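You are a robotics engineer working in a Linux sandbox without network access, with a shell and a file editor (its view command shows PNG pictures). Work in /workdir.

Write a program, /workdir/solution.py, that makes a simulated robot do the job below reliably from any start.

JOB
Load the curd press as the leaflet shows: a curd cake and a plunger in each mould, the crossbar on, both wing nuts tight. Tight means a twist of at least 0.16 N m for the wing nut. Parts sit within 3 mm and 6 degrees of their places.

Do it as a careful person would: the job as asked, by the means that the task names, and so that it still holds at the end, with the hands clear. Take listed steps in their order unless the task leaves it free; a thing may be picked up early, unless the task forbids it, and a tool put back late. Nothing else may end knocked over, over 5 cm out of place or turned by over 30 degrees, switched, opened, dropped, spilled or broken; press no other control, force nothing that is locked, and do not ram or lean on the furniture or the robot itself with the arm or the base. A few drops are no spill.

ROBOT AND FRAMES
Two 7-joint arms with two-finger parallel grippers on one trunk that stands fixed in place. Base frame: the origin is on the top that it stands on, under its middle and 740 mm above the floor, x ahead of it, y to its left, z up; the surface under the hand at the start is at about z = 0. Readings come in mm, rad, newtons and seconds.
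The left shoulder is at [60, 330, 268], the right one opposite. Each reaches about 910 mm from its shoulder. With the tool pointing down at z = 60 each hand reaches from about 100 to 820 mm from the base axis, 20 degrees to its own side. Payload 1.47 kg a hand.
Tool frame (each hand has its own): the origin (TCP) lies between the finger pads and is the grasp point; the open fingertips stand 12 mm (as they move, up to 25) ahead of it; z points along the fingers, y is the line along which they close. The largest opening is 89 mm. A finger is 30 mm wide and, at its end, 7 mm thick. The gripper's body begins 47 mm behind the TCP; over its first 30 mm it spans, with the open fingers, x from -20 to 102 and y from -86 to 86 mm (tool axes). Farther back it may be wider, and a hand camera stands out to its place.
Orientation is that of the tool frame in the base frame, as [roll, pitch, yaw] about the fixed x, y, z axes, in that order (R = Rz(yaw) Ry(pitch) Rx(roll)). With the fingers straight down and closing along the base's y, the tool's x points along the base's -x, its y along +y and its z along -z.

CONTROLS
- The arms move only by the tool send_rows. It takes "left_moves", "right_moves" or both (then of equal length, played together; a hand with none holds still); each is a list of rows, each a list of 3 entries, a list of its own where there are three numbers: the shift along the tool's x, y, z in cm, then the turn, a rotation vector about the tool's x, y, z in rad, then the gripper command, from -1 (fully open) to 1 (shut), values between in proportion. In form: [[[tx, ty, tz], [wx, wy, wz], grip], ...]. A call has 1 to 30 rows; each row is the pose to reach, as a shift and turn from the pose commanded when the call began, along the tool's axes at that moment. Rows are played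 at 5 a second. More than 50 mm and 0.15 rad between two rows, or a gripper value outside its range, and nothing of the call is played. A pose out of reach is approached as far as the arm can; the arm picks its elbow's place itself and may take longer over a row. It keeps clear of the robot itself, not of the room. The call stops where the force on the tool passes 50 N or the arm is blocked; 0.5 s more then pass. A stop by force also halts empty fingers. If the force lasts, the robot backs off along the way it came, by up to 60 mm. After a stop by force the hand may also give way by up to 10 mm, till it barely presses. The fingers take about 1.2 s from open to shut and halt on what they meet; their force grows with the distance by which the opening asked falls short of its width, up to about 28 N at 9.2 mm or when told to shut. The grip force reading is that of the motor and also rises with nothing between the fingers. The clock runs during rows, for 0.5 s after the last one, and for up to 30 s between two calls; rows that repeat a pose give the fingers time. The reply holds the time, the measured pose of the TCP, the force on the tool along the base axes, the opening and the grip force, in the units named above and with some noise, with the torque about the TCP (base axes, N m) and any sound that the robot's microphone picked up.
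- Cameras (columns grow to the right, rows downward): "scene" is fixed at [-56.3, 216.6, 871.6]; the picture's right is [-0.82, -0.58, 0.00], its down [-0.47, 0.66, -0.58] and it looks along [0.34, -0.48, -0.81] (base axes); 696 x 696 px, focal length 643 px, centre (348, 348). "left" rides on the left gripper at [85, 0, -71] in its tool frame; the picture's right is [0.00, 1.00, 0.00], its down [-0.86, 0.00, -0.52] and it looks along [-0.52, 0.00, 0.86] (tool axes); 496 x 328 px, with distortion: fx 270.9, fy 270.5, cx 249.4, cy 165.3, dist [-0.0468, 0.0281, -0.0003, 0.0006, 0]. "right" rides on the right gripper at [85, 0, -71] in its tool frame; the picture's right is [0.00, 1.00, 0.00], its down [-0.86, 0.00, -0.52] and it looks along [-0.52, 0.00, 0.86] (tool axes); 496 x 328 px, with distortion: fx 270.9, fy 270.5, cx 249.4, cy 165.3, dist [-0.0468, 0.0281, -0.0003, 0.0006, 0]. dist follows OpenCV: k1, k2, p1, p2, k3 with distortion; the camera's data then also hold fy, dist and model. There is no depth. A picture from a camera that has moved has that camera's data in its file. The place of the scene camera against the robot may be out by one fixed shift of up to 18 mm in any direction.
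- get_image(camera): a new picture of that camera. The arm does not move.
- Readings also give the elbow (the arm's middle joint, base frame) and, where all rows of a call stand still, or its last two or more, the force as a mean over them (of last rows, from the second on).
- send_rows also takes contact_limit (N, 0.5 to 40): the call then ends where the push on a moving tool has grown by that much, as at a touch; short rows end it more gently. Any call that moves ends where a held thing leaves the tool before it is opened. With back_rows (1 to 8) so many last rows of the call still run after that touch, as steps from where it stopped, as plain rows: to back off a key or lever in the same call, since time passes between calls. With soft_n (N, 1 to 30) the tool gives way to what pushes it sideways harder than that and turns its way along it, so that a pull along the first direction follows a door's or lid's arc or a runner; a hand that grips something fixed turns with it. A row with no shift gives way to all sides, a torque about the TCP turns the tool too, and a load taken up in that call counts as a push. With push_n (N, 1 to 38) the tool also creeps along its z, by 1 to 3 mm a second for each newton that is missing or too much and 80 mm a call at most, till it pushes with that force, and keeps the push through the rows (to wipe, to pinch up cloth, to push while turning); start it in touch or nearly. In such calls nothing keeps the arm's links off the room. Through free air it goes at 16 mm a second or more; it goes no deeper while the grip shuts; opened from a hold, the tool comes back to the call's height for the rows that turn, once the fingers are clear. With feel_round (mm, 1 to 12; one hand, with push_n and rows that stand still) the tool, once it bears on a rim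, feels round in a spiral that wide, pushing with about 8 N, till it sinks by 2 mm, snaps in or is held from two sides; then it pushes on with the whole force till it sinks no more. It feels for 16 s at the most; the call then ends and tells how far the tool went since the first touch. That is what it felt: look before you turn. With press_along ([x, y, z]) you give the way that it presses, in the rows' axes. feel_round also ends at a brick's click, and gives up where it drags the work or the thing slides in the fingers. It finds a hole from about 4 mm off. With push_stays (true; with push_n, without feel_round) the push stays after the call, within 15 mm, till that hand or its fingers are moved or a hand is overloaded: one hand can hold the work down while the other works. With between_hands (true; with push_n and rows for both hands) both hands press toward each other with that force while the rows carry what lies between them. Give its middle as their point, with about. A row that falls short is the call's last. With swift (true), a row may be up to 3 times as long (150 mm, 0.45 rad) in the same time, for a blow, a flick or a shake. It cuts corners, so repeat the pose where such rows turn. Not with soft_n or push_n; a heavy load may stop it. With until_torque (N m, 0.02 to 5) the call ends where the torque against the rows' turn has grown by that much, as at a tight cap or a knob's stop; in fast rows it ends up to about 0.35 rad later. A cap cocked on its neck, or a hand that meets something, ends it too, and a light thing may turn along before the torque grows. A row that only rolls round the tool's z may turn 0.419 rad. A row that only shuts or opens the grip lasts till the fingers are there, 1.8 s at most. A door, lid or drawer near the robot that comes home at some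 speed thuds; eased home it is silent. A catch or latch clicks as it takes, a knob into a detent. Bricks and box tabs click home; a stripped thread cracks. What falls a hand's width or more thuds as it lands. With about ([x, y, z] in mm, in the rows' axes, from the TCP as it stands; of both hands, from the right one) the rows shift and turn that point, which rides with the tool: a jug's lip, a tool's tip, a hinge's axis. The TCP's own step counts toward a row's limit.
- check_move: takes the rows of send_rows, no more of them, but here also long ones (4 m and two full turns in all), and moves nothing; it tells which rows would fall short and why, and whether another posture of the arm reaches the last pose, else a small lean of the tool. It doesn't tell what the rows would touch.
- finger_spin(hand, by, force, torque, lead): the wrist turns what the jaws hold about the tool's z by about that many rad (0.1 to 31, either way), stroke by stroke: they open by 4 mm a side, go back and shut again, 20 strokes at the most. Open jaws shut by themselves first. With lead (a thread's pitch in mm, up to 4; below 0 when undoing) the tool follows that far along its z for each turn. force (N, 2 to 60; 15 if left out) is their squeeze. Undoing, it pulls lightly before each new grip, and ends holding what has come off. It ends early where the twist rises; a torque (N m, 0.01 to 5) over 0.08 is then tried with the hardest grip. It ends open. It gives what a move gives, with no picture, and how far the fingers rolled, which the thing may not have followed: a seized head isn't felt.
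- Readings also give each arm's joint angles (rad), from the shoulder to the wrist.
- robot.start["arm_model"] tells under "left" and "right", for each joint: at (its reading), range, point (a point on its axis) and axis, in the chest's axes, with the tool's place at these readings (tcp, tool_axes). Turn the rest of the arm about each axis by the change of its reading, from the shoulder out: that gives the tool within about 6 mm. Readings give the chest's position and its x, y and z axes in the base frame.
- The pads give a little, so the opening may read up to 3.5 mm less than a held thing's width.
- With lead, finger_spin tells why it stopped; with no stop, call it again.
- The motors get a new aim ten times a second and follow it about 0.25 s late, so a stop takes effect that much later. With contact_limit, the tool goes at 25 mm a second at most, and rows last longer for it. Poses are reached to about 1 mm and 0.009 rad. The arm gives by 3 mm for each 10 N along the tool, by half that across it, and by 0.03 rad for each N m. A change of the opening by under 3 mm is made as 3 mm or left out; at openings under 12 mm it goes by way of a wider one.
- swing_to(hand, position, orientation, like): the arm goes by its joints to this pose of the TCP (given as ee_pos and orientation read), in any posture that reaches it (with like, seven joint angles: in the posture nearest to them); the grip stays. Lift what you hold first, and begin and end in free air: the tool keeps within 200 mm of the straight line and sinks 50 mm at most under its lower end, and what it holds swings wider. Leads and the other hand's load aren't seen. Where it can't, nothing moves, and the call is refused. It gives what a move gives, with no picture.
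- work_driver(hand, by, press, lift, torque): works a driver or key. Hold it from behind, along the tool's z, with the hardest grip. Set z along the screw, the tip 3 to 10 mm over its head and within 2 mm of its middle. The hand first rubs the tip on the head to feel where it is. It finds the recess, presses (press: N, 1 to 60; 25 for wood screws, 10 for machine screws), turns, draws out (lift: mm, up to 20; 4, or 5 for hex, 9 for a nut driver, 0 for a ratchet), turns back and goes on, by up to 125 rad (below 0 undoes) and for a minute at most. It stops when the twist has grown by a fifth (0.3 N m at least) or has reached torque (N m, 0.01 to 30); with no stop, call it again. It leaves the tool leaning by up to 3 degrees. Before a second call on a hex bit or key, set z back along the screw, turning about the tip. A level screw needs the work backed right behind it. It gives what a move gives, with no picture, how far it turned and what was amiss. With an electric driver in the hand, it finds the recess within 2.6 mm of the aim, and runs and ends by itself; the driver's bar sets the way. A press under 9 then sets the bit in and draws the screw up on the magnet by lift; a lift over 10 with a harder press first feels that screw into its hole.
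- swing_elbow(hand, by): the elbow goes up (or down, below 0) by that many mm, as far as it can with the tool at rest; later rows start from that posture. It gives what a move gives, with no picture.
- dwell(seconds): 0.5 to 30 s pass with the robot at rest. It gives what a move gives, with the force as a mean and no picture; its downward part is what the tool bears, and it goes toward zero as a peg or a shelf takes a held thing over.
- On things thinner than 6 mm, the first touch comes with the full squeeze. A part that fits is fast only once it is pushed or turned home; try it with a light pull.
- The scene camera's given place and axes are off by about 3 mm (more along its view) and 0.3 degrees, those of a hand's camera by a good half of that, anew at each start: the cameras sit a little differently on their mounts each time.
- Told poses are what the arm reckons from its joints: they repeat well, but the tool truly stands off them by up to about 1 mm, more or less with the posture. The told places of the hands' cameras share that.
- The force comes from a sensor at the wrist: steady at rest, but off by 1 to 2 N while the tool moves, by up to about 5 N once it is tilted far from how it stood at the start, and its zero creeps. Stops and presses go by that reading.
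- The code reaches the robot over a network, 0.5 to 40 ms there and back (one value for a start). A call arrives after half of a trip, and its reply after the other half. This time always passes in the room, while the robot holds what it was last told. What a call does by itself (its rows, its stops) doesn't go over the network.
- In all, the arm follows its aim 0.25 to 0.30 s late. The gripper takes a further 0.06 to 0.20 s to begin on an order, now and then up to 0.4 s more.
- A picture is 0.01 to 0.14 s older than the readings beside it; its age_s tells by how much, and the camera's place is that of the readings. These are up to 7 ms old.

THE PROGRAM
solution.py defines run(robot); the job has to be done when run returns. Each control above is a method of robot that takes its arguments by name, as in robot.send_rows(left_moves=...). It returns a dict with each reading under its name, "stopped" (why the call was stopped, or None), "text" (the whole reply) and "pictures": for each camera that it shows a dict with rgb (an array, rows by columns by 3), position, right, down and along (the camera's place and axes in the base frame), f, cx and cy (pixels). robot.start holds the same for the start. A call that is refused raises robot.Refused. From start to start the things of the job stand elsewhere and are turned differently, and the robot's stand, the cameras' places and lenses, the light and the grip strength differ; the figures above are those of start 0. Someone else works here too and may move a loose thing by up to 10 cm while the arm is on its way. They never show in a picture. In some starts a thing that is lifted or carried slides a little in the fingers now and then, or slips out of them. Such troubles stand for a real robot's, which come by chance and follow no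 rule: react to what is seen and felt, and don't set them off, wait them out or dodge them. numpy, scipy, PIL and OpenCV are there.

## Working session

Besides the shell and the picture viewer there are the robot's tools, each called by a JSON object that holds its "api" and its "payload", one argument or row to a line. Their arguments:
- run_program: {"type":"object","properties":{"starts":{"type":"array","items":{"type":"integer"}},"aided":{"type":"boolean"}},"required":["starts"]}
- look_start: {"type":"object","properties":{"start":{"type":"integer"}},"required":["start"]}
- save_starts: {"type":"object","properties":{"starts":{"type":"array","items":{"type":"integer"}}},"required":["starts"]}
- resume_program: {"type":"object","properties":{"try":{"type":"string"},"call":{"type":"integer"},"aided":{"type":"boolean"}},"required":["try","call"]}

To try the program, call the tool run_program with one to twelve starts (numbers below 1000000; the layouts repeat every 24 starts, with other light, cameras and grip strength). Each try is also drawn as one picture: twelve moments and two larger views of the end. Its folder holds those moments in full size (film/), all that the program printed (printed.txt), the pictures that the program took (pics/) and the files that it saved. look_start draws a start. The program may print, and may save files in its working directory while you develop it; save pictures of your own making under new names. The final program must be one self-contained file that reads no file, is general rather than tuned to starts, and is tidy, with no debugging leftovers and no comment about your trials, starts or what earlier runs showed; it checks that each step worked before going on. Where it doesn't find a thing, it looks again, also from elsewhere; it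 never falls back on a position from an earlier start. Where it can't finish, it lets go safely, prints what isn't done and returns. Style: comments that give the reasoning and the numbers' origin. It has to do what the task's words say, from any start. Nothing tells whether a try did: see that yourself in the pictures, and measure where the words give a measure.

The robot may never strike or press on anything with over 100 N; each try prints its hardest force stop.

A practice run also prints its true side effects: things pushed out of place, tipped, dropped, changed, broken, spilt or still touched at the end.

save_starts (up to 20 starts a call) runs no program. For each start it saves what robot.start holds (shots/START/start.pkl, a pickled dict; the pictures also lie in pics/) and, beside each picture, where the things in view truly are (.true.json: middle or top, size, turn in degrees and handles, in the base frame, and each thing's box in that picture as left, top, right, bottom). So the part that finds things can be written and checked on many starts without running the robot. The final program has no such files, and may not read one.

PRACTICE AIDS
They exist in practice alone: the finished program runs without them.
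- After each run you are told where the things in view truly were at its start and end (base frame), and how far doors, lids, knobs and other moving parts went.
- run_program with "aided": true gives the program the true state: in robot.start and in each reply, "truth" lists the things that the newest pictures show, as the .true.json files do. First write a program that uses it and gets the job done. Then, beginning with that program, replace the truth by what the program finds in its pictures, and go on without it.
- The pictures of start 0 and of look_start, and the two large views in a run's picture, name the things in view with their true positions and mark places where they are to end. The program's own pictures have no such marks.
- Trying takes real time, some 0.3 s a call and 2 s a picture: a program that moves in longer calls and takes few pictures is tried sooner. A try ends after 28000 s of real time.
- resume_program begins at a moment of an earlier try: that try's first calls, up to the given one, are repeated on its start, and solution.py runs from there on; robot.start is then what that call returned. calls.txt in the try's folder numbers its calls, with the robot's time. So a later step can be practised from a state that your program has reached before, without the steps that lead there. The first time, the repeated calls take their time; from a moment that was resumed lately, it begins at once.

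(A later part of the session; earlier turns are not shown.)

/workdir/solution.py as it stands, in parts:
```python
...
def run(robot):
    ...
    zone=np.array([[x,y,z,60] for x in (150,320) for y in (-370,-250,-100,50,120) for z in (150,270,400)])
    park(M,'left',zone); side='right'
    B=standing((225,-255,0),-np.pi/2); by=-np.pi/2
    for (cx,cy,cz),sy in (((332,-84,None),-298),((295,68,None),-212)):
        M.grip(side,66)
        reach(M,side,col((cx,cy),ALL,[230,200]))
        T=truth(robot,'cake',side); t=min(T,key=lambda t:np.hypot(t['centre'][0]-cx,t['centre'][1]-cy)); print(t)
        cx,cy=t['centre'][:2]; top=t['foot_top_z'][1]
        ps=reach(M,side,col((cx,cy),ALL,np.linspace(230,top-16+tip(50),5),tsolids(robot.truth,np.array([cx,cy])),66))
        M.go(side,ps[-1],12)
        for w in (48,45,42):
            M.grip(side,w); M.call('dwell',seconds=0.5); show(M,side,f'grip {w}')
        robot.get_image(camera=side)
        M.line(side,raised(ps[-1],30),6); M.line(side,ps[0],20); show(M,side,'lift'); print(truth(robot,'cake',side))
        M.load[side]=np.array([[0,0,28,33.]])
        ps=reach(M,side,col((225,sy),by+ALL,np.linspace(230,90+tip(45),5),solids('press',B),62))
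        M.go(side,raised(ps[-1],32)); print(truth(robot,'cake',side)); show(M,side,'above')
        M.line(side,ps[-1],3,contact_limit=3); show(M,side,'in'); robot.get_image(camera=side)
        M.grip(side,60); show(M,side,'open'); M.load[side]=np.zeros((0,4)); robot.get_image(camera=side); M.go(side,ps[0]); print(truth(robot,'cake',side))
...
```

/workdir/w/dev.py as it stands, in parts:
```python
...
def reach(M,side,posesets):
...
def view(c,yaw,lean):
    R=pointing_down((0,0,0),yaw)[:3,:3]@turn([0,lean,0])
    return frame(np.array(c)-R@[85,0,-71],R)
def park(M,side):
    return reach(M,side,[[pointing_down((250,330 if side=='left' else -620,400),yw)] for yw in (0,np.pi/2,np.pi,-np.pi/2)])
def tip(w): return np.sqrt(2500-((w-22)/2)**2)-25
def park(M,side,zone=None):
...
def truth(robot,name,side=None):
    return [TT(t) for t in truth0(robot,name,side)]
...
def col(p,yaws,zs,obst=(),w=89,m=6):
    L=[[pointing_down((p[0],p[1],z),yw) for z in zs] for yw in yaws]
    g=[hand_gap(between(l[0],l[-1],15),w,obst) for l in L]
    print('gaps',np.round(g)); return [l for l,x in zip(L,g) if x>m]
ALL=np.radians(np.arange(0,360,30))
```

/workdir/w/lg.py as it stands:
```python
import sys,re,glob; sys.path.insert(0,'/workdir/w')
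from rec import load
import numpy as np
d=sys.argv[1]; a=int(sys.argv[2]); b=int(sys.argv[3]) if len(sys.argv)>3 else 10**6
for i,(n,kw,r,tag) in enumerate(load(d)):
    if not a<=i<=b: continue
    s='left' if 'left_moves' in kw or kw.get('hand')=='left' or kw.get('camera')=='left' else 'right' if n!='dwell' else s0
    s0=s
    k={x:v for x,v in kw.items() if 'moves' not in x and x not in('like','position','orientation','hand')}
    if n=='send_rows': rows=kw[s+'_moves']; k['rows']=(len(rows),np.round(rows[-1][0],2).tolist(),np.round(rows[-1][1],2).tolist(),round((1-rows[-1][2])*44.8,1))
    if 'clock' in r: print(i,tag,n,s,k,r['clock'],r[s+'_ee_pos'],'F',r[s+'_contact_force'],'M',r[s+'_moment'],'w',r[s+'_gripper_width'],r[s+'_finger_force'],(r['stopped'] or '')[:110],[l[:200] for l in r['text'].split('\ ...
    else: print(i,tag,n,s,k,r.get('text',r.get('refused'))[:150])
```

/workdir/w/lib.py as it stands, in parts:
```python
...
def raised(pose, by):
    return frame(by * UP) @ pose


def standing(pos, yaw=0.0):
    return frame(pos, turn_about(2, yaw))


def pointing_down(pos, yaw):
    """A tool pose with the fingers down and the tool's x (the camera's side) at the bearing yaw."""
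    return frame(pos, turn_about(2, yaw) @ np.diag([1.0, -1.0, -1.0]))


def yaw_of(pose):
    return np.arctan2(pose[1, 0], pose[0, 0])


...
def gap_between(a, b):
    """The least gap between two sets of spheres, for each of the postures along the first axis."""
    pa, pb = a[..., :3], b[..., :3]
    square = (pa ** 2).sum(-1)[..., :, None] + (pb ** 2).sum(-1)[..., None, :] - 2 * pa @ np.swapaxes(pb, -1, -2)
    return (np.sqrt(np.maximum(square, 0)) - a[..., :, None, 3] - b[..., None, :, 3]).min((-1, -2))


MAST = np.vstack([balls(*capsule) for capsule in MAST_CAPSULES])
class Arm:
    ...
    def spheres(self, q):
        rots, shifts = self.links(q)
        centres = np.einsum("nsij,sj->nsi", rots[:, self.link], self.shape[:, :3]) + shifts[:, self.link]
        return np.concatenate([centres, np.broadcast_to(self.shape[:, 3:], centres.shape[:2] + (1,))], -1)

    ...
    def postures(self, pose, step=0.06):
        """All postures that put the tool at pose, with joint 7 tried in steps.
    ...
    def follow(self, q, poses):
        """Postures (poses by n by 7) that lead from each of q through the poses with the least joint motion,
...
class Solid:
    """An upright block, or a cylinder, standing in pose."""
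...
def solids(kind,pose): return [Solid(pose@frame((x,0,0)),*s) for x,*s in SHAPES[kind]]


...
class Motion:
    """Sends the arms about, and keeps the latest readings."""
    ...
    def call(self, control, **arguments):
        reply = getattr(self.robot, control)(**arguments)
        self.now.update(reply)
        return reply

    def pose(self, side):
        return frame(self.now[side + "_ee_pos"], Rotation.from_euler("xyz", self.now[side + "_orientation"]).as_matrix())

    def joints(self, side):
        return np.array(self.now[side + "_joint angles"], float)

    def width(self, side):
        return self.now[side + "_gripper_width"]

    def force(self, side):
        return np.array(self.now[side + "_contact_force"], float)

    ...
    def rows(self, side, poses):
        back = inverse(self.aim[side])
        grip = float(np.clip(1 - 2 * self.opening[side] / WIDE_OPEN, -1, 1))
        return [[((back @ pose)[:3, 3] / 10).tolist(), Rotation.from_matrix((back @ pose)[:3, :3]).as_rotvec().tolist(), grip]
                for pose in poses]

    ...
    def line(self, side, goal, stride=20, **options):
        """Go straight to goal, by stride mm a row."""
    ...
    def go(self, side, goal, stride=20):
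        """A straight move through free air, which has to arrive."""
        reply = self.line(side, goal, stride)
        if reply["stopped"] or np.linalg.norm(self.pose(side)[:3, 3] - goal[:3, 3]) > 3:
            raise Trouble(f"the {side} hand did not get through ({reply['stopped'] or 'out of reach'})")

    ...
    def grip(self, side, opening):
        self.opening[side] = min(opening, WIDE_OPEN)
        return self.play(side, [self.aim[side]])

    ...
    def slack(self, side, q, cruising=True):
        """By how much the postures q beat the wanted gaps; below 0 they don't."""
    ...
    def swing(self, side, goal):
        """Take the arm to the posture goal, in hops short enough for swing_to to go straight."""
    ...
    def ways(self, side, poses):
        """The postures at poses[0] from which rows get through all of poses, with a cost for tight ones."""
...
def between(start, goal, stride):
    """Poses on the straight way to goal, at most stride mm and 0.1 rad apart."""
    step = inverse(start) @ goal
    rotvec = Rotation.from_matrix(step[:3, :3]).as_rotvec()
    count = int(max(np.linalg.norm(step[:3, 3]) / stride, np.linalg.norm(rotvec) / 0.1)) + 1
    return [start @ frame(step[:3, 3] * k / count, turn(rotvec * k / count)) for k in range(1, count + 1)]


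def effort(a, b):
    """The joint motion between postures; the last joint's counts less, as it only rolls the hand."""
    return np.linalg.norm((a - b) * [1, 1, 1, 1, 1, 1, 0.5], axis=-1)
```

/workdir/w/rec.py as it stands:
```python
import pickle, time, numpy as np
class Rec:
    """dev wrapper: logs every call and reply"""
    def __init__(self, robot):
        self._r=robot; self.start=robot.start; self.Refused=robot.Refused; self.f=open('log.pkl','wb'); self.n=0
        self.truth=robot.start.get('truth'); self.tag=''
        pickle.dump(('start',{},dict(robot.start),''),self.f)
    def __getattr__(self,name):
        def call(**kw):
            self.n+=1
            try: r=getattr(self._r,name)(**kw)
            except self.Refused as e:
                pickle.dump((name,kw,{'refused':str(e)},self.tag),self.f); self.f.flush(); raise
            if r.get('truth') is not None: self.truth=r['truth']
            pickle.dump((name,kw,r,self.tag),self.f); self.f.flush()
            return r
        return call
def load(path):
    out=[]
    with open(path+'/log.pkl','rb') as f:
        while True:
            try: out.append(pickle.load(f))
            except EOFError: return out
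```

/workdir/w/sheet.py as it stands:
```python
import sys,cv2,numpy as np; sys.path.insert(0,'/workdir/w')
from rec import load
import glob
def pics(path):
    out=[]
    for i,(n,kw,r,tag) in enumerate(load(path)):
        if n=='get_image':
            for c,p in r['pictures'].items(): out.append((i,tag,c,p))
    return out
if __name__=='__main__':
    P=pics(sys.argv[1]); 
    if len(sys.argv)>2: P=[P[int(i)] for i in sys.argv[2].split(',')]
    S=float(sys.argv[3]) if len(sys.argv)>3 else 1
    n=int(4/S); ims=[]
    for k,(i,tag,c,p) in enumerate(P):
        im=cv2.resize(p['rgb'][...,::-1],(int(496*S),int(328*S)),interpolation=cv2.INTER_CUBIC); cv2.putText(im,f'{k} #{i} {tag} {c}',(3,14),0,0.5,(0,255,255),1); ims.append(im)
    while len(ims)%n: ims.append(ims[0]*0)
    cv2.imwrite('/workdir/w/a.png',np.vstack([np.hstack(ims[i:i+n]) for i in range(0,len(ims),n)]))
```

{"api": "resume_program", "payload": {
  "try": "012_start1",
  "call": 71,
  "aided": true
}}

```text
start 1: the program crashed; ended at 118 s after 17 calls; force stops 0; side effects: curd cake1 is still touched; picture: runs/014_start1/film.png
truly, at the start (base frame, mm): curd press base middle [225.0, -255.0, 75.0], turned -90.0 degrees; slotted curd mould middle [218.0, -450.0, 41.0], turned 0.0 degrees; curd cake middle [332.0, -84.0, 31.0], turned 167.0 degrees; wooden plunger middle [218.0, -548.0, 36.0], turned 0.0 degrees; slotted curd mould middle [321.0, -429.0, 41.0], turned -97.0 degrees; curd cake middle [295.0, 68.0, 31.0], turned 48.0 degrees; wooden plunger middle [312.0, -548.0, 36.0], turned 0.0 degrees; press crossbar middle [157.0, 17.0, 27.0], turned -89.0 degrees; wing nut middle [221.0, 74.0, 21.0], turned -122.0 degrees; wing nut middle [218.0, -13.0, 21.0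], turned -89.0 degrees; curd press leaflet middle [516.0, -255.0, 133.0], turned -92.0 degrees; cream dairy board middle [233.0, 19.0, 9.0], turned -179.0 degrees; red painted board middle [265.0, -500.0, 5.0], turned 0.0 degrees
truly, at the end (base frame, mm): curd press base middle [225.0, -255.0, 75.0], turned -90.0 degrees; slotted curd mould middle [225.0, -298.0, 57.0], turned 120.0 degrees; curd cake middle [332.0, -84.0, 199.0], turned 169.0 degrees; wooden plunger middle [218.0, -548.0, 36.0], turned 0.0 degrees; slotted curd mould middle [224.0, -212.0, 57.0], turned -36.0 degrees; curd cake middle [295.0, 68.0, 31.0], turned 48.0 degrees; wooden plunger middle [312.0, -548.0, 36.0], turned 0.0 degrees; press crossbar middle [157.0, 17.0, 27.0], turned -89.0 degrees; wing nut middle [221.0, 74.0, 21.0], turned -122.0 degrees; wing nut middle [218.0, -13.0, 21.0], turned -89.0 degrees; cream dairy board middle [233.0, 19.0, 9.0], turned -179.0 degrees; curd press leaflet middle [516.0, -255.0, 133.0], turned -92.0 degrees
park left (np.float64(0.49988730919499375), array([ 0.19, -0.44, -0.13,  1.88, -0.06,  1.7 , -1.51]), np.float64(53.973700673786425))
gaps [inf inf inf inf inf inf inf inf inf inf inf inf]
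cake[332.0, -84.0, 31.0]y167.0t0z[10.0, 52.0]
gaps [37. 54. 54. 36. 29. 29. 37. 14. 41. 36. 29. 29.]
grip 48 108.9 [331.9 -84.   59.1] F [-0.2 -0.4 -0.1] M [0.04, -0.01, 0.0] w 48.0 ff 0.7 None []
grip 45 111.0 [331.9 -84.   59.5] F [ 0.5 -0.1  1.3] M [0.04, -0.01, 0.0] w 43.5 ff 3.9 None []
grip 42 114.0 [331.7 -84.   60. ] F [ 0.2 -0.2  0.2] M [0.02, 0.0, 0.0] w 44.5 ff 0.0 None []
lift 117.7 [331.9 -84.1 230.9] F [-0.3 -0.6 -1. ] M [0.09, -0.05, 0.0] w 42.9 ff 4.2 None []
[cake[332.0, -84.0, 199.0]y169.0t0z[178.0, 220.0], cake[295.0, 68.0, 31.0]y48.0t0z[10.0, 52.0]]
gaps [25. 18. 11. -1. 11. 26. 33. 26. 11. -1. 11. 18.]
unreachable right [ 225.   -298.    113.66]
Traceback (most recent call last):
  File "solution.py", line 22, in run
    M.go(side,raised(ps[-1],32)); print(truth(robot,'cake',side)); show(M,side,'above')
                     ~~^^^^
TypeError: 'NoneType' object is not subscriptable
```

```bash
cd /workdir; sed -i 's/linspace(230/linspace(245/g; s/for w in (48,45,42):/for w in (43,43):/' solution.py
```

```text
(no output)
```

{"api": "resume_program", "payload": {
  "try": "012_start1",
  "call": 71,
  "aided": true
}}

```text
start 1: the program ran to its end; ended at 212 s after 86 calls; force stops 0; side effects: none; picture: runs/015_start1/film.png
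truly, at the start (base frame, mm): curd press base middle [225.0, -255.0, 75.0], turned -90.0 degrees; slotted curd mould middle [218.0, -450.0, 41.0], turned 0.0 degrees; curd cake middle [332.0, -84.0, 31.0], turned 167.0 degrees; wooden plunger middle [218.0, -548.0, 36.0], turned 0.0 degrees; slotted curd mould middle [321.0, -429.0, 41.0], turned -97.0 degrees; curd cake middle [295.0, 68.0, 31.0], turned 48.0 degrees; wooden plunger middle [312.0, -548.0, 36.0], turned 0.0 degrees; press crossbar middle [157.0, 17.0, 27.0], turned -89.0 degrees; wing nut middle [221.0, 74.0, 21.0], turned -122.0 degrees; wing nut middle [218.0, -13.0, 21.0], turned -89.0 degrees; curd press leaflet middle [516.0, -255.0, 133.0], turned -92.0 degrees; cream dairy board middle [233.0, 19.0, 9.0], turned -179.0 degrees; red painted board middle [265.0, -500.0, 5.0], turned 0.0 degrees
truly, at the end (base frame, mm): curd press base middle [225.0, -255.0, 75.0], turned -90.0 degrees; slotted curd mould middle [225.0, -298.0, 57.0], turned 120.0 degrees; curd cake middle [320.0, -125.0, 24.0], turned -60.0 degrees; wooden plunger middle [225.0, -298.0, 52.0], turned 60.0 degrees; slotted curd mould middle [225.0, -211.0, 57.0], turned -35.0 degrees; curd cake middle [225.0, -209.0, 47.0], turned 48.0 degrees; wooden plunger middle [225.0, -212.0, 94.0], turned 60.0 degrees; press crossbar middle [157.0, 17.0, 27.0], turned -89.0 degrees; wing nut middle [221.0, 74.0, 21.0], turned -122.0 degrees; wing nut middle [218.0, -13.0, 21.0], turned -89.0 degrees; cream dairy board middle [233.0, 19.0, 9.0], turned -179.0 degrees; curd press leaflet middle [567.0, -269.0, 133.0], turned -103.0 degrees; red painted board middle [265.0, -500.0, 5.0], turned 0.0 degrees

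above 157.5 [ 224.6 -212.5  144.7] F [ 0.1 -0.7 -1. ] M [0.1, 0.02, 0.0] w 43.2 ff 3.8 None []
in 160.3 [ 224.8 -212.1  113.3] F [ 0.  -0.4 -0.9] M [0.06, -0.01, 0.0] w 43.2 ff 3.7 None []
open 161.4 [ 224.8 -212.1  113.3] F [-0.2 -0.3  0.1] M [0.03, -0.03, 0.0] w 59.2 ff 0.0 None []
[cake[320.0, -125.0, 24.0]y-60.0t90z[-6.0, 55.0], cake[225.0, -209.0, 47.0]y48.0t0z[26.0, 68.0]]
gaps [inf inf inf inf inf inf inf inf inf inf inf inf]
grip 173.8 [ 217.9 -547.8   65.4] F [ 0.1 -0.6 -0.1] M [0.08, 0.03, 0.01] w 22.7 ff 27.9 None []
lift 177.7 [ 218.  -547.9  245.2] F [-0.2 -0.3 -0.4] M [0.04, -0.04, 0.0] w 22.7 ff 28.2 None []
[plunger[218.0, -548.0, 216.0]y0.0t0z[190.0, 242.0], plunger[312.0, -548.0, 36.0]y0.0t0z[10.0, 62.0]]
gaps [28. 22. 15.  3. 15. 29. 36. 29. 15.  3. 15. 22.]
[plunger[225.0, -298.0, 121.0]y60.0t0z[95.0, 147.0], plunger[312.0, -548.0, 36.0]y0.0t0z[10.0, 62.0]]
above 181.0 [ 225.1 -298.4  150. ] F [-0.2 -0.3  0. ] M [0.05, -0.03, 0.01] w 22.7 ff 28.2 None []
in 184.7 [ 225.6 -298.3  120. ] F [-0.1 -0.3 -0.6] M [0.04, -0.03, 0.01] w 22.7 ff 27.9 None []
open 185.9 [ 225.6 -298.4  119.9] F [ 0.  -0.4 -0.2] M [0.06, -0.02, 0.0] w 44.5 ff 0.0 None []
[plunger[225.0, -298.0, 52.0]y60.0t0z[26.0, 78.0], plunger[312.0, -548.0, 36.0]y0.0t0z[10.0, 62.0]]
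gaps [inf inf inf inf inf inf inf inf inf inf inf inf]
grip 197.4 [ 312.5 -548.2   65.7] F [ 0.1 -0.7 -0.1] M [0.1, 0.0, 0.0] w 22.7 ff 27.4 None []
lift 201.1 [ 312.  -548.1  245.9] F [-0.1 -0.3 -0.3] M [0.04, 0.0, 0.0] w 22.7 ff 28.1 None []
[plunger[225.0, -298.0, 52.0]y60.0t0z[26.0, 78.0], plunger[312.0, -548.0, 217.0]y0.0t0z[191.0, 243.0]]
gaps [36. 29. 15.  3. 15. 22. 28. 22. 15.  3. 15. 29.]
[plunger[225.0, -298.0, 52.0]y60.0t0z[26.0, 78.0], plunger[225.0, -213.0, 121.0]y60.0t0z[95.0, 147.0]]
above 204.6 [ 225.3 -212.8  150.2] F [ 0.1 -0.6 -0.4] M [0.1, 0.01, 0.01] w 22.7 ff 27.9 None []
in 208.6 [ 225.1 -211.8  122.2] F [-0.2 -0.6  0.4] M [0.09, -0.03, 0.01] w 22.7 ff 27.7 stopped in row 16 (right hand): the force on the tool changed by as much as was asked; the commanded pose now lies on the row's line, as far along as the tool got ["stopped in row 16 (right hand): the force on the tool changed by as much as was asked; the commanded pose now lies on the row's line, as far along as the tool got"]
open 209.7 [ 225.1 -211.8  122.2] F [-0.2 -0.6  0.4] M [0.1, -0.03, 0.01] w 44.5 ff 0.1 None []
[plunger[225.0, -298.0, 52.0]y60.0t0z[26.0, 78.0], plunger[225.0, -212.0, 94.0]y60.0t0z[68.0, 120.0]]
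```

```bash
cd /workdir; python3 w/lg.py runs/015_start1 5 26 | cut -c1-330; python3 w/sheet.py runs/015_start1
```

```text
5 cake get_image right {'camera': 'right'} taken
6 cake swing_to right {} 102.5 [331.6, -83.7, 244.9] F [0.1, -0.3, -0.2] M [0.04, 0.01, 0.0] w 65.9 0.1  
7 cake send_rows right {'rows': (16, [0.0, -0.0, 18.6], [-0.0, -0.0, 0.0], 66.0)} 106.2 [332.0, -84.4, 58.4] F [-0.2, -0.3, 0.3] M [0.04, -0.04, 0.01] w 65.9 0.0  
8 cake send_rows right {'rows': (1, [0.0, 0.0, 0.0], [0.0, 0.0, 0.0], 43.0)} 108.3 [331.9, -84.2, 58.8] F [-0.1, -0.5, 0.7] M [0.07, -0.01, 0.0] w 46.1 4.5 stopped in row 1 (right hand): the held thing left the tool; the commanded pose is now the measured one 
9 cake dwell right {'seconds': 0.5} 109.3 [331.9, -84.1, 59.3] F [0.0, -0.4, 0.2] M [0.04, -0.01, 0.01] w 51.2 0.1  
10 cake send_rows right {'rows': (1, [0.0, 0.0, 0.0], [0.0, 0.0, 0.0], 43.0)} 110.0 [332.0, -84.1, 59.6] F [0.0, -0.8, 1.1] M [-0.01, -0.01, 0.0] w 42.4 6.0  
11 cake dwell right {'seconds': 0.5} 111.0 [332.0, -84.1, 58.7] F [0.0, -0.5, -0.3] M [0.07, 0.01, 0.0] w 43.5 1.2  
12 cake get_image right {'camera': 'right'} taken
13 cake send_rows right {'rows': (6, [0.0, -0.02, -3.02], [-0.0, 0.0, -0.0], 43.0)} 112.8 [331.8, -83.9, 88.8] F [0.0, -0.3, -0.8] M [0.03, -0.01, 0.0] w 43.5 2.3  
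14 cake send_rows right {'rows': (8, [-0.0, 0.0, -15.6], [0.0, 0.0, -0.0], 43.0)} 114.9 [332.2, -84.2, 245.4] F [0.1, -0.1, -0.7] M [0.01, -0.01, 0.0] w 43.5 1.5  
15 cake get_image right {'camera': 'right'} taken
16 cake swing_to right {} 116.9 [493.9, -82.4, 230.6] F [-0.8, 0.1, 0.4] M [-0.07, -0.04, -0.02] w 43.5 1.8  
17 cake swing_to right {} 119.1 [579.1, -197.7, 239.5] F [-0.4, -0.2, 1.9] M [-0.01, 0.17, 0.03] w 41.6 0.0  
18 cake swing_to right {} 120.7 [291.2, 180.9, 320.9] F [-1.0, 1.1, 2.5] M [-0.38, 0.05, -0.17] w 42.9 0.0  ['heard: thud']
19 cake swing_to right {} 122.5 [429.5, -122.2, 277.7] F [-0.2, -0.1, 2.3] M [-0.05, 0.19, 0.02] w 42.9 0.1  
20 cake swing_to right {} 124.2 [225.0, -298.3, 245.3] F [0.1, -0.3, 0.2] M [0.03, 0.0, 0.01] w 42.9 0.1  
21 cake send_rows right {'rows': (5, [-0.0, -0.0, 9.93], [-0.0, 0.0, -0.0], 43.0)} 125.7 [224.6, -298.1, 145.8] F [0.0, -0.4, -0.1] M [0.06, -0.02, 0.0] w 42.9 0.1  
22 cake get_image right {'camera': 'right'} taken
23 cake send_rows right {'contact_limit': 3, 'rows': (11, [0.0, 0.0, 3.2], [0.0, -0.0, 0.0], 43.0)} 128.5 [224.9, -297.8, 113.4] F [0.0, -0.3, 0.0] M [0.04, -0.02, 0.01] w 42.9 0.0  
24 cake get_image right {'camera': 'right'} taken
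25 cake send_rows right {'rows': (1, [0.0, 0.0, 0.0], [0.0, 0.0, 0.0], 60.0)} 129.8 [224.9, -297.9, 113.3] F [0.1, -0.2, 0.0] M [0.02, 0.0, 0.01] w 60.0 0.1  
26 cake get_image right {'camera': 'right'} taken
```

View /workdir/w/a.png

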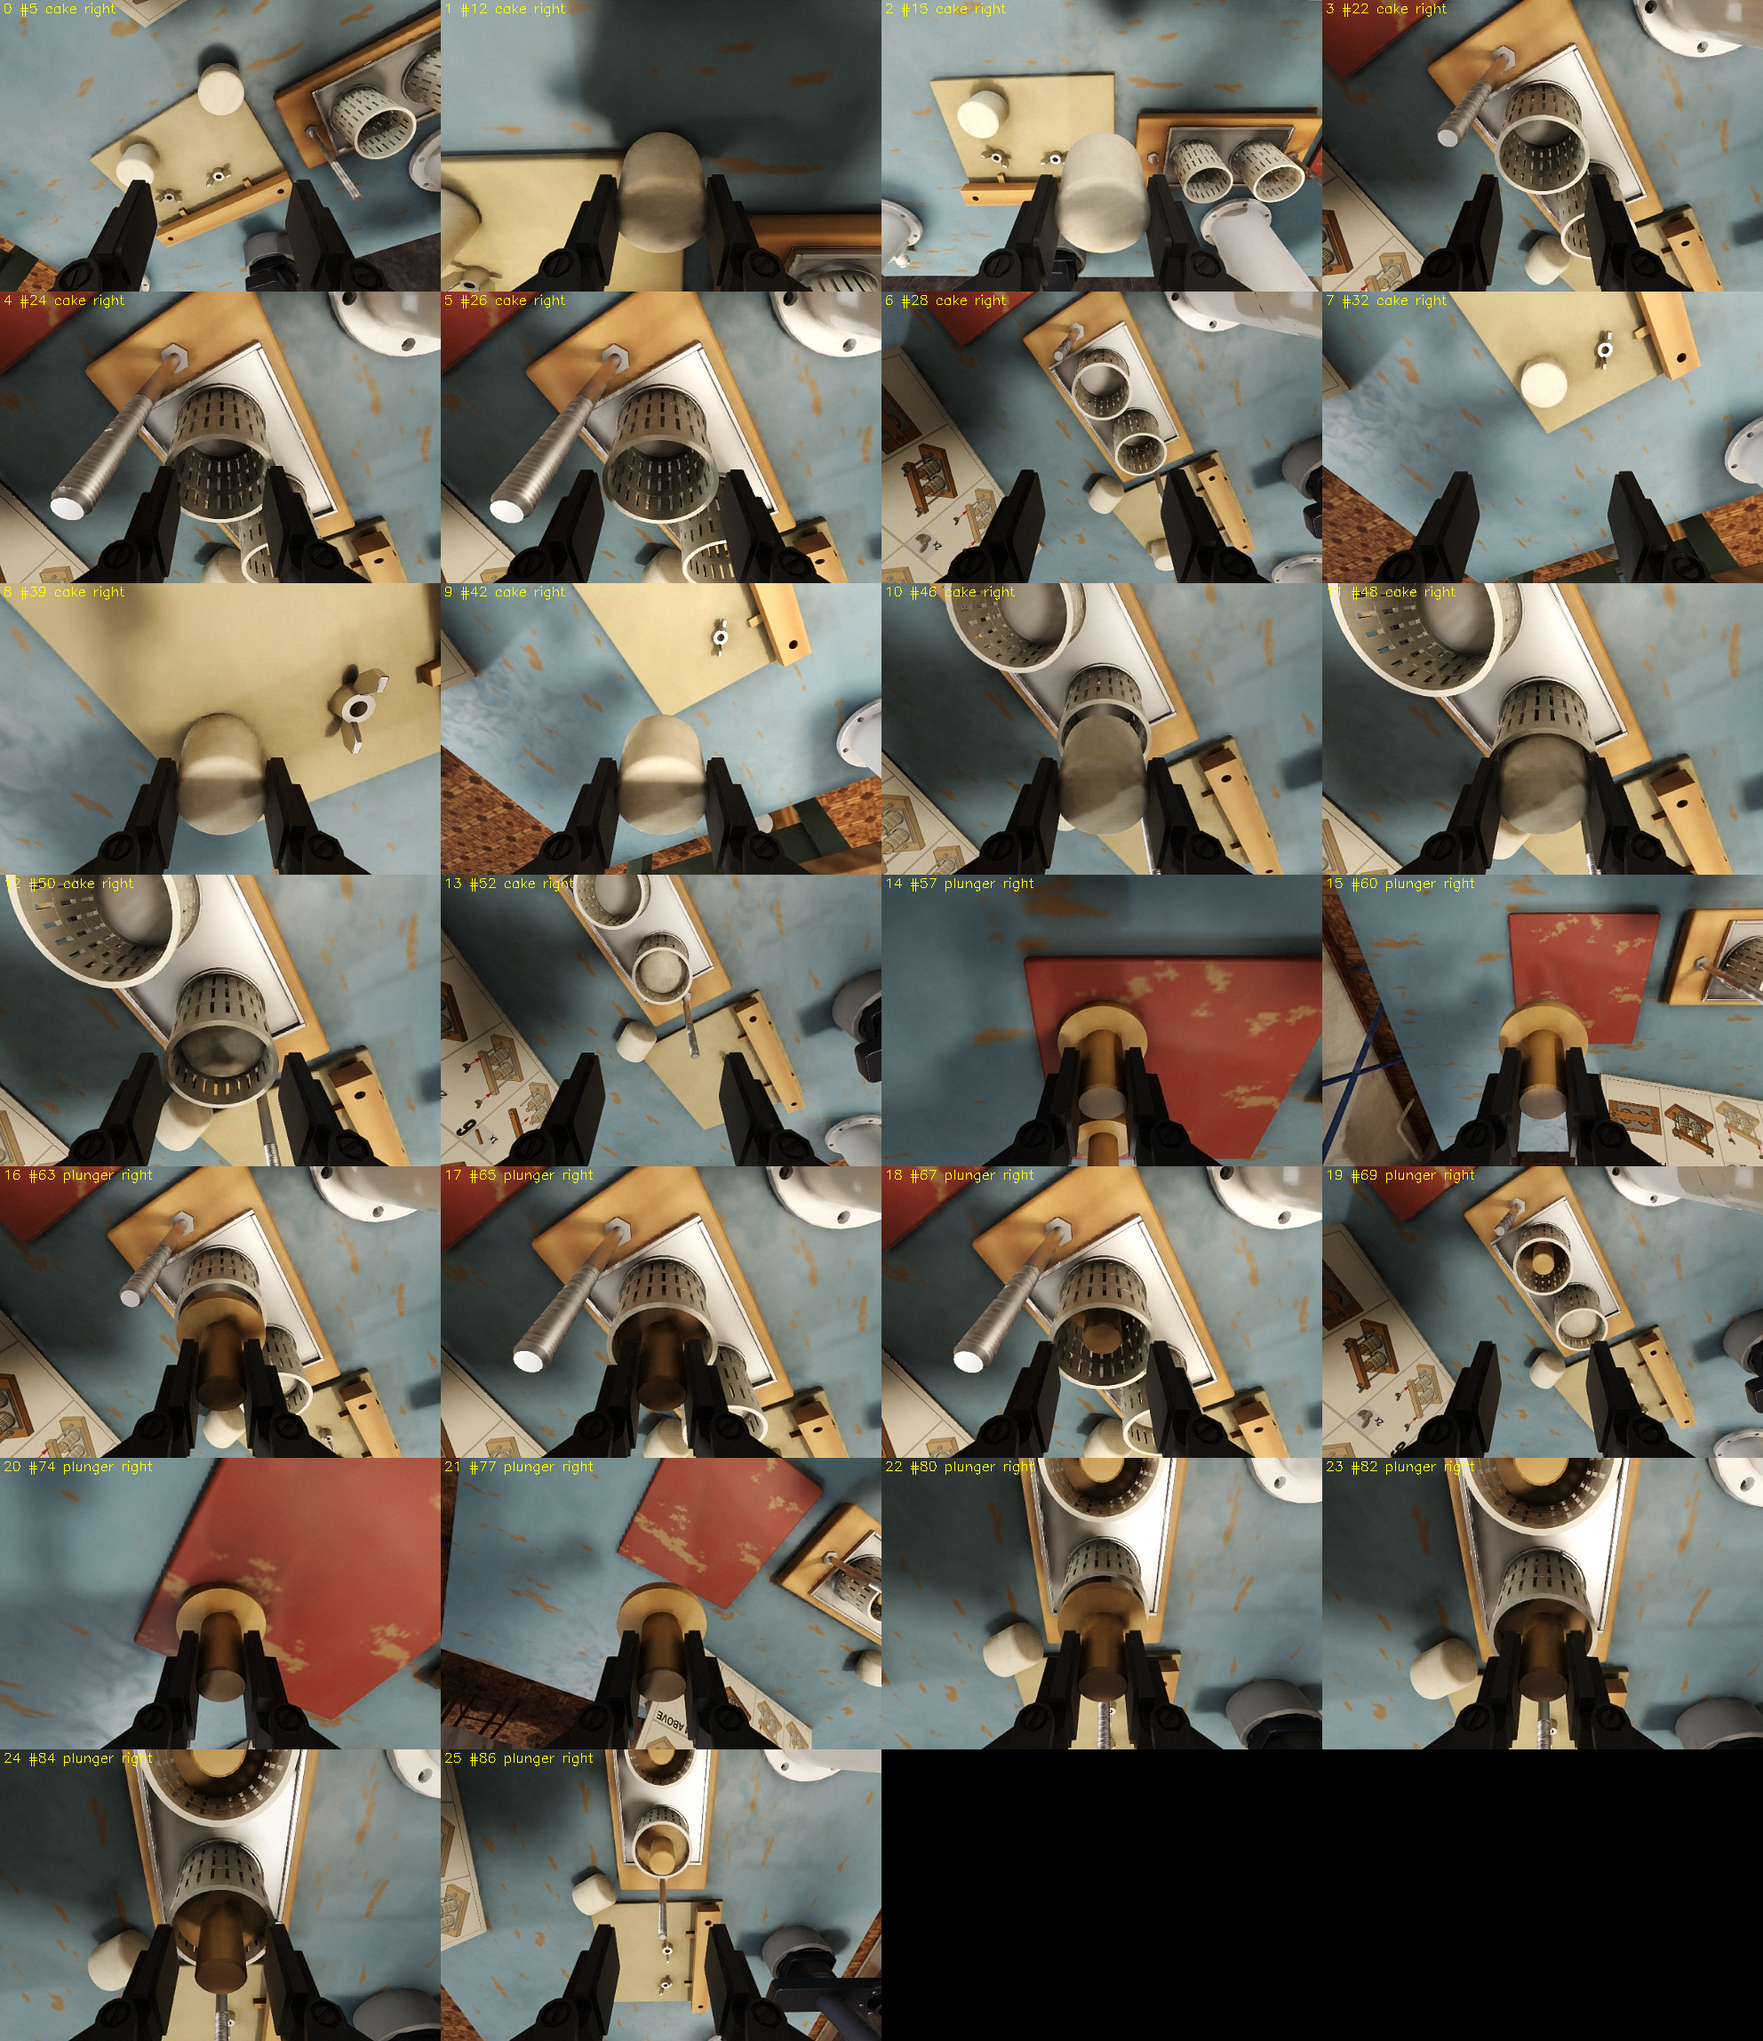

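```bash
cd /workdir; python3 w/lg.py runs/015_start1 34 41 | cut -c1-260
cat >> w/dev.py <<'E'
def plan(M,side,picks,places,paired=False):
    A=[M.ways(side,p) for p in picks]; Bp=[M.ways(side,p) for p in places]; best=None
    for i,(qa,ca) in enumerate(A):
        for j,(qb,cb) in enumerate(Bp):
            if len(qa) and len(qb) and (not paired or paired(i,j)):
                c=(ca+0.4*effort(qa,M.joints(side)))[:,None]+cb[None]+effort(qa[:,None],qb[None])
                a,b=np.unravel_index(c.argmin(),c.shape)
                if best is None or c[a,b]<best[0]: best=(c[a,b],qa[a],picks[i],qb[b],places[j])
    print('plan',best[0],best[1],best[3]); return best[1:]
def short(M,side,tag=''):
    n=M.now; print(tag,n['clock'],M.pose(side)[:3,3],'F',M.force(side),'M',n[side+'_moment'],'w',M.width(side),'ff',n[side+'_finger_force'],[l[:230] for l in n['text'].split('\n') if not re.match('left_|right_|chest|clock|left joints|right joints',l)])
show=short
E
cat > solution.py <<'E'
import sys; sys.path.insert(0,'/workdir/w')
from dev import *
def run(robot):
    robot=Rec(robot); M=Motion(robot); side='left'; robot.tag='cake'
    M.tall=[Solid(standing((516,-255,0),np.radians(-92)),210,96,0,265)]
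    M.opening[side]=66; M.go(side,raised(M.pose(side),190)); 
    zone=np.array([[x,y,z,60] for x in (150,320) for y in (-370,-250,-100,50,120) for z in (150,270,400)])
    park(M,'left',zone); side='right'
    B=standing((225,-255,0),-np.pi/2); by=-np.pi/2
    for (cx,cy),sy,seq in (((332,-84),-298,(52,49,46,43)),((295,68),-212,(51,48,45,42))):
        M.grip(side,66)
        qa,pa,qb,pb=plan(M,side,col((cx,cy),ALL,np.linspace(245,52-16+tip(50),5),solids('press',B),66),col((225,sy),by+ALL,np.linspace(245,90+tip(45),5),solids('press',B),62))
        M.swing(side,qa); M.go(side,pa[-1],12)
        for w in seq:
            M.grip(side,w); show(M,side,f'grip {w}')
        for k in range(4):
            M.call('dwell',seconds=0.5); show(M,side,f'dwell')
        M.line(side,raised(pa[-1],30),6); M.line(side,pa[0],20); show(M,side,'lift'); print(truth(robot,'cake',side))
        M.load[side]=np.array([[0,0,28,33.]]); M.swing(side,qb)
        M.go(side,raised(pb[-1],32)); print(truth(robot,'cake',side)); show(M,side,'above')
        M.line(side,pb[-1],3,contact_limit=3); show(M,side,'in')
        M.grip(side,60); M.load[side]=np.zeros((0,4)); M.go(side,pb[0]); print(truth(robot,'cake',side))
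    robot.tag='plunger'
    for (cx,cy),sy in (((218,-548),-298),((312,-548),-212)):
        M.grip(side,45)
        qa,pa,qb,pb=plan(M,side,col((cx,cy),ALL,np.linspace(245,62-22+tip(22),5),[],45),col((225,sy),by+ALL,np.linspace(245,68+30+tip(22)-3,5),solids('press',B),45))
        M.swing(side,qa); M.go(side,pa[-1],12); M.grip(side,0)
        M.line(side,raised(pa[-1],30),6); M.line(side,pa[0],20)
        M.load[side]=np.array([[0,0,28,33.]]); M.swing(side,qb)
        M.go(side,raised(pb[-1],30))
        M.line(side,pb[-1],2,contact_limit=3); show(M,side,'in')
        M.grip(side,45); M.load[side]=np.zeros((0,4)); M.go(side,pb[0]); print(truth(robot,'plunger',side))
    robot.tag='bar'; print('calls',robot.n)
    bar=standing((157,17,18),np.radians(-89)); M.grip(side,56)
    G=[pointing_down((s*30,0,-3+tip(32)),0 if s>0 else np.pi) for s in (1,-1)]
    picks=[[raised(bar@g,h) for h in np.linspace(205,0,5)] for g in G]
    places=[[raised(B@standing((0,0,120),f)@g,h) for h in np.linspace(105,0,5)] for f in (0,np.pi) for g in G]
    qa,pa,qb,pb=plan(M,side,picks,places,lambda i,j:i==j%2)
    M.swing(side,qa); robot.get_image(camera=side); M.go(side,raised(pa[-1],50)); robot.get_image(camera=side); M.line(side,pa[-1],4,contact_limit=5); M.grip(side,0); show(M,side,'grip')
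    robot.get_image(camera=side)
    M.line(side,raised(pa[-1],30),6); M.line(side,pa[0],20); show(M,side,'lift');  print(truth(robot,'bar',side))
    M.load[side]=np.array([[x-30,0,13,20.] for x in range(-105,106,30)]); M.swing(side,qb); robot.get_image(camera=side)
    M.go(side,raised(pb[-1],34)); show(M,side,'above'); print(truth(robot,'bar',side),'calls',robot.n)
    M.line(side,raised(pb[-1],-4),2,contact_limit=4); show(M,side,'in'); print(truth(robot,'bar',side))
E
```

```text
34 cake send_rows right {'rows': (16, [-0.0, -0.0, 18.6], [0.0, 0.0, -0.0], 66.0)} 143.2 [295.3, 67.6, 58.9] F [0.0, -0.4, 0.1] M [0.07, -0.02, -0.01] w 65.9 0.1  
35 cake send_rows right {'rows': (1, [0.0, 0.0, 0.0], [0.0, 0.0, 0.0], 43.0)} 145.3 [295.3, 67.8, 59.3] F [0.0, -0.4, 0.5] M [0.1, -0.02, 0.02] w 43.2 4.0  
36 cake dwell right {'seconds': 0.5} 146.3 [295.3, 67.8, 59.3] F [0.0, -0.3, 0.4] M [0.05, -0.02, 0.01] w 43.2 3.5  
37 cake send_rows right {'rows': (1, [0.0, 0.0, 0.0], [0.0, 0.0, 0.0], 43.0)} 147.0 [295.3, 67.8, 59.3] F [-0.1, -0.3, 0.5] M [0.05, -0.03, 0.01] w 43.2 3.7  
38 cake dwell right {'seconds': 0.5} 148.1 [295.3, 67.8, 59.3] F [-0.1, -0.4, 0.4] M [0.06, -0.03, 0.01] w 43.2 4.2  
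39 cake get_image right {'camera': 'right'} taken
40 cake send_rows right {'rows': (6, [0.0, 0.0, -3.0], [-0.0, -0.0, 0.0], 43.0)} 149.8 [295.4, 68.0, 88.7] F [0.0, -0.4, -0.8] M [0.05, -0.02, 0.0] w 43.2 4.0  
41 cake send_rows right {'rows': (8, [0.0, 0.0, -15.6], [0.0, 0.0, 0.0], 43.0)} 151.9 [294.5, 68.1, 245.6] F [0.1, -0.6, -0.9] M [0.09, 0.01, 0.0] w 43.2 3.8  
```

{"api": "resume_program", "payload": {
  "try": "012_start1",
  "call": 71,
  "aided": true
}}

```text
start 1: the program crashed; ended at 213 s after 76 calls; force stops 0; side effects: none; picture: runs/016_start1/film.png
truly, at the start (base frame, mm): curd press base middle [225.0, -255.0, 75.0], turned -90.0 degrees; slotted curd mould middle [218.0, -450.0, 41.0], turned 0.0 degrees; curd cake middle [332.0, -84.0, 31.0], turned 167.0 degrees; wooden plunger middle [218.0, -548.0, 36.0], turned 0.0 degrees; slotted curd mould middle [321.0, -429.0, 41.0], turned -97.0 degrees; curd cake middle [295.0, 68.0, 31.0], turned 48.0 degrees; wooden plunger middle [312.0, -548.0, 36.0], turned 0.0 degrees; press crossbar middle [157.0, 17.0, 27.0], turned -89.0 degrees; wing nut middle [221.0, 74.0, 21.0], turned -122.0 degrees; wing nut middle [218.0, -13.0, 21.0], turned -89.0 degrees; curd press leaflet middle [516.0, -255.0, 133.0], turned -92.0 degrees; cream dairy board middle [233.0, 19.0, 9.0], turned -179.0 degrees; red painted board middle [265.0, -500.0, 5.0], turned 0.0 degrees
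truly, at the end (base frame, mm): curd press base middle [225.0, -255.0, 75.0], turned -90.0 degrees; slotted curd mould middle [225.0, -298.0, 57.0], turned 120.0 degrees; curd cake middle [223.0, -301.0, 47.0], turned 138.0 degrees; wooden plunger middle [226.0, -298.0, 94.0], turned 60.0 degrees; slotted curd mould middle [224.0, -212.0, 57.0], turned -38.0 degrees; curd cake middle [222.0, -213.0, 47.0], turned 45.0 degrees; wooden plunger middle [225.0, -212.0, 94.0], turned 53.0 degrees; press crossbar middle [157.0, 17.0, 27.0], turned -89.0 degrees; wing nut middle [221.0, 74.0, 21.0], turned -122.0 degrees; wing nut middle [218.0, -13.0, 21.0], turned -89.0 degrees; curd press leaflet middle [516.0, -255.0, 133.0], turned -92.0 degrees; cream dairy board middle [233.0, 19.0, 9.0], turned -179.0 degrees; red painted board middle [265.0, -500.0, 5.0], turned 0.0 degrees
 ff 5.2 []
dwell 149.9 [295.1  67.6  58.9] F [ 0.2 -0.3  0.7] M [0.04, 0.03, 0.01] w 42.4 ff 4.6 []
dwell 150.9 [295.1  67.6  58.9] F [ 0.1 -0.2  0.8] M [0.03, 0.02, 0.0] w 42.4 ff 5.1 []
lift 154.8 [295.1  67.7 245.7] F [-0.1 -0.7 -1.1] M [0.11, -0.02, 0.0] w 42.4 ff 4.3 []
[cake[223.0, -301.0, 47.0]y138.0t0z[26.0, 68.0], cake[295.0, 68.0, 218.0]y48.0t0z[197.0, 239.0]]
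[cake[223.0, -301.0, 47.0]y138.0t0z[26.0, 68.0], cake[225.0, -212.0, 117.0]y48.0t0z[96.0, 138.0]]
above 159.9 [ 224.6 -212.4  144.9] F [ 0.  -0.5 -0.7] M [0.07, -0.01, 0.01] w 42.4 ff 4.7 []
in 162.6 [ 225.1 -212.1  113.8] F [ 0.1 -0.8 -0.8] M [0.11, 0.0, 0.01] w 42.4 ff 4.4 []
[cake[223.0, -301.0, 47.0]y138.0t0z[26.0, 68.0], cake[222.0, -213.0, 47.0]y45.0t0z[26.0, 68.0]]
gaps [inf inf inf inf inf inf inf inf inf inf inf inf]
gaps [28. 22. 15.  3. 15. 29. 36. 29. 15.  3. 15. 22.]
plan 1.3538367966795124 [ 0.65 -0.7  -1.06  2.24  2.53 -1.34 -0.13] [ 1.31 -0.77 -0.6   2.52  2.73 -1.32 -0.09]
in 185.7 [ 225.5 -298.2  122. ] F [ 0.  -0.5  0. ] M [0.03, 0.0, 0.0] w 22.7 ff 27.8 ["stopped in row 16 (right hand): the force on the tool changed by as much as was asked; the commanded pose now lies on the row's line, as far along as the tool got"]
[plunger[226.0, -298.0, 94.0]y60.0t0z[68.0, 120.0], plunger[312.0, -548.0, 36.0]y0.0t0z[10.0, 62.0]]
gaps [inf inf inf inf inf inf inf inf inf inf inf inf]
gaps [36. 29. 15.  3. 15. 22. 28. 22. 15.  3. 15. 29.]
plan 2.051313975347878 [ 1.21 -0.81 -1.29  2.03  2.37 -1.44 -0.37] [ 1.75 -0.64 -0.7   2.42  2.73 -1.27 -0.29]
in 209.3 [ 225.1 -211.7  121.6] F [-0.1 -0.5  0.1] M [0.08, -0.01, 0.01] w 22.7 ff 27.4 ["stopped in row 16 (right hand): the force on the tool changed by as much as was asked; the commanded pose now lies on the row's line, as far along as the tool got"]
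[plunger[226.0, -298.0, 94.0]y60.0t0z[68.0, 120.0], plunger[225.0, -212.0, 94.0]y53.0t0z[68.0, 120.0]]
calls 75
Traceback (most recent call last):
  File "solution.py", line 38, in run
    qa,pa,qb,pb=plan(M,side,picks,places,lambda i,j:i==j%2)
                ~~~~^^^^^^^^^^^^^^^^^^^^^^^^^^^^^^^^^^^^^^^
  File "/workdir/w/dev.py", line 64, in plan
    print('plan',best[0],best[1],best[3]); return best[1:]
                 ~~~~^^^
TypeError: 'NoneType' object is not subscriptable
```

```bash
cd /workdir; cat >> w/dev.py <<'E'
class Still:
    def __init__(s,path,n=None):
        from rec import load
        s.start={}
        for _,_,r,_ in load(path)[:n]: s.start.update(r)
E
python3 - <<'E'
import sys; sys.path.insert(0,'/workdir/w')
from dev import *
M=Motion(Still('runs/016_start1')); side='right'
M.tall=[Solid(standing((516,-255,0),np.radians(-92)),210,96,0,265)]
B=standing((225,-255,0),-np.pi/2);bar=standing((157,17,18),np.radians(-89))
G=[pointing_down((s*30,0,-3+tip(32)),0 if s>0 else np.pi) for s in (1,-1)]
picks=[[raised(bar@g,h) for h in np.linspace(205,0,5)] for g in G]
places=[[raised(B@standing((0,0,120),f)@g,h) for h in np.linspace(105,0,5)] for f in (0,np.pi) for g in G]
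for p in picks+places:
    q,c=M.ways(side,p); print(p[-1][:3,3],yaw_of(p[-1]),len(q),c.min() if len(c) else None, len(M.arms[side].postures(p[-1],.12)))
print(M.joints('left'))
q=M.arms[side].postures(picks[0][-1],.12); print(np.sort(M.slack(side,q,False))[-5:])
E
grep -n "dwell\|grip" runs/016_start1/printed.txt | head -20
```

```text
[157.52 -13.    39.75] -1.5533430342749532 0 None 63
[156.48  47.    39.75] 1.5882496193148399 0 None 58
[ 225.   -285.    141.75] -1.5707963267948966 21 0.9991425310496762 87
[ 225.   -225.    141.75] 1.5707963267948966 33 0.0 79
[ 225.   -225.    141.75] 1.5707963267948966 33 0.0 79
[ 225.   -285.    141.75] -1.5707963267948968 21 0.9991425310496762 87
[ 0.21 -0.44 -0.14  1.88 -0.06  1.7  -1.5 ]
[-29.73 -29.73 -29.73 -29.73 -29.73]
5:grip 52 112.0 [331.4 -84.1  59. ] F [ 0.1 -0.1  0.1] M [0.01, 0.0, 0.01] w 52.0 ff 0.0 []
6:grip 49 113.3 [331.4 -83.9  59.1] F [0.3 0.8 0.4] M [0.02, 0.04, 0.0] w 49.3 ff 1.0 []
7:grip 46 114.2 [331.5 -84.   59.5] F [ 0.2 -0.2  1.3] M [-0.01, 0.02, 0.02] w 44.5 ff 3.6 []
8:grip 43 115.2 [331.6 -84.   59.5] F [-0.2 -0.5  3. ] M [-0.09, 0.07, 0.0] w 41.9 ff 13.0 []
9:dwell 116.2 [331.7 -84.2  59.5] F [-0.2 -0.6  0.3] M [0.07, -0.01, 0.01] w 44.0 ff 10.6 []
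10:dwell 117.2 [331.6 -84.2  58.8] F [ 0.1 -0.5 -0.2] M [0.05, -0.02, 0.0] w 43.5 ff 0.5 []
11:dwell 118.2 [331.6 -84.1  58.9] F [ 0.  -0.4  0.1] M [0.06, -0.02, 0.01] w 47.7 ff 0.1 []
12:dwell 119.2 [331.6 -84.1  59.1] F [-0.2 -0.5  0.9] M [0.03, -0.03, 0.01] w 41.9 ff 4.3 []
22:grip 51 143.3 [295.   67.9  58.7] F [ 0.  -0.7  0.1] M [0.09, 0.01, 0.0] w 50.4 ff 0.4 []
23:grip 48 144.6 [295.2  67.7  59.1] F [ 0.1 -0.7  1. ] M [0.08, 0.01, 0.0] w 46.7 ff 1.9 []
24:grip 45 145.7 [295.2  67.7  59.9] F [-0.5 -1.2  3.8] M [0.08, 0.01, 0.02] w 40.0 ff 14.0 []
25:grip 42 146.8 [295.1  67.6  58.9] F [ 0.  -0.6  0.7] M [0.09, -0.02, 0.0] w 42.4 ff 4.5 []
26:dwell 147.8 [295.1  67.6  58.9] F [-0.1 -0.4  0.7] M [0.06, -0.02, 0.01] w 42.4 ff 4.9 []
27:dwell 148.9 [295.1  67.6  58.9] F [ 0.1 -0.4  0.7] M [0.08, 0.0, 0.01] w 42.4 ff 5.2 []
28:dwell 149.9 [295.1  67.6  58.9] F [ 0.2 -0.3  0.7] M [0.04, 0.03, 0.01] w 42.4 ff 4.6 []
29:dwell 150.9 [295.1  67.6  58.9] F [ 0.1 -0.2  0.8] M [0.03, 0.02, 0.0] w 42.4 ff 5.1 []
```

```bash
cd /workdir; cat > solution.py <<'E'
import sys; sys.path.insert(0,'/workdir/w')
from dev import *
def run(robot):
    robot=Rec(robot); M=Motion(robot); side='right'; robot.tag='bar'
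    M.tall=[Solid(standing((516,-255,0),np.radians(-92)),210,96,0,265)]
    B=standing((225,-255,0),-np.pi/2); by=-np.pi/2
    M.grip(side,50)
    reach(M,side,[[pointing_down((190,60,z),np.pi/2) for z in (245,150,60)]])
    robot.get_image(camera=side)
    arm=M.arms[side]; first=True
    for x in (90,110,124,140,157,175):
        out=[]
        for y in (0,20,40,60,80,100,120):
            ps=[pointing_down((x,y,z),np.pi/2) for z in (245,200,160,120,80,40)]
            t=robot.check_move(right_moves=M.rows(side,ps))['text']
            path,ok=arm.follow(M.joints(side),between(M.pose(side),ps[0],30)+ps)
            S=arm.spheres(path[-6:,0]); g=gap_between(S[:,arm.link>=3],MAST).min()
            out.append(f"{'X' if 'short' in t else 'ok'}{g:.0f}")
            if 'short' in t and first: print(t[:600]); first=False
        print(x,out)
    for yaw in (0,np.pi/2,np.pi,-np.pi/2):
        if reach(M,side,[[view((130,30,300),yaw,0.3)]]): robot.get_image(camera=side)
E
```

```text
(no output)
```

{"api": "resume_program", "payload": {
  "try": "016_start1",
  "call": 146,
  "aided": true
}}

```text
start 1: the program ran to its end; ended at 228 s after 55 calls; force stops 0; side effects: none; picture: runs/017_start1/film.png
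truly, at the start (base frame, mm): curd press base middle [225.0, -255.0, 75.0], turned -90.0 degrees; slotted curd mould middle [218.0, -450.0, 41.0], turned 0.0 degrees; curd cake middle [332.0, -84.0, 31.0], turned 167.0 degrees; wooden plunger middle [218.0, -548.0, 36.0], turned 0.0 degrees; slotted curd mould middle [321.0, -429.0, 41.0], turned -97.0 degrees; curd cake middle [295.0, 68.0, 31.0], turned 48.0 degrees; wooden plunger middle [312.0, -548.0, 36.0], turned 0.0 degrees; press crossbar middle [157.0, 17.0, 27.0], turned -89.0 degrees; wing nut middle [221.0, 74.0, 21.0], turned -122.0 degrees; wing nut middle [218.0, -13.0, 21.0], turned -89.0 degrees; curd press leaflet middle [516.0, -255.0, 133.0], turned -92.0 degrees; cream dairy board middle [233.0, 19.0, 9.0], turned -179.0 degrees; red painted board middle [265.0, -500.0, 5.0], turned 0.0 degrees
truly, at the end (base frame, mm): curd press base middle [225.0, -255.0, 75.0], turned -90.0 degrees; slotted curd mould middle [225.0, -298.0, 57.0], turned 120.0 degrees; curd cake middle [223.0, -301.0, 47.0], turned 138.0 degrees; wooden plunger middle [226.0, -298.0, 94.0], turned 60.0 degrees; slotted curd mould middle [224.0, -212.0, 57.0], turned -38.0 degrees; curd cake middle [222.0, -213.0, 47.0], turned 45.0 degrees; wooden plunger middle [225.0, -212.0, 94.0], turned 54.0 degrees; press crossbar middle [157.0, 17.0, 27.0], turned -89.0 degrees; wing nut middle [221.0, 74.0, 21.0], turned -122.0 degrees; wing nut middle [218.0, -13.0, 21.0], turned -89.0 degrees; cream dairy board middle [233.0, 19.0, 9.0], turned -179.0 degrees
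right hand would fall short: row 6 (row 6: the arm would meet the robot's body; short by 25.0 mm and 0.0 rad; no clear posture reaches the last pose from here)
90 ['X-46', 'X-35', 'ok-18', 'ok-2', 'ok9', 'ok23', 'X39']
110 ['ok-43', 'ok-29', 'ok-9', 'ok8', 'ok23', 'ok35', 'ok50']
124 ['ok-45', 'ok-29', 'ok-10', 'ok10', 'ok30', 'ok45', 'ok58']
140 ['ok-30', 'ok-22', 'ok-5', 'ok13', 'ok33', 'ok52', 'ok70']
157 ['ok-13', 'ok-8', 'ok5', 'ok21', 'ok38', 'ok57', 'ok76']
175 ['ok5', 'ok9', 'ok18', 'ok31', 'ok47', 'ok64', 'ok82']
unreachable right [ 69.78  30.   207.05]
```

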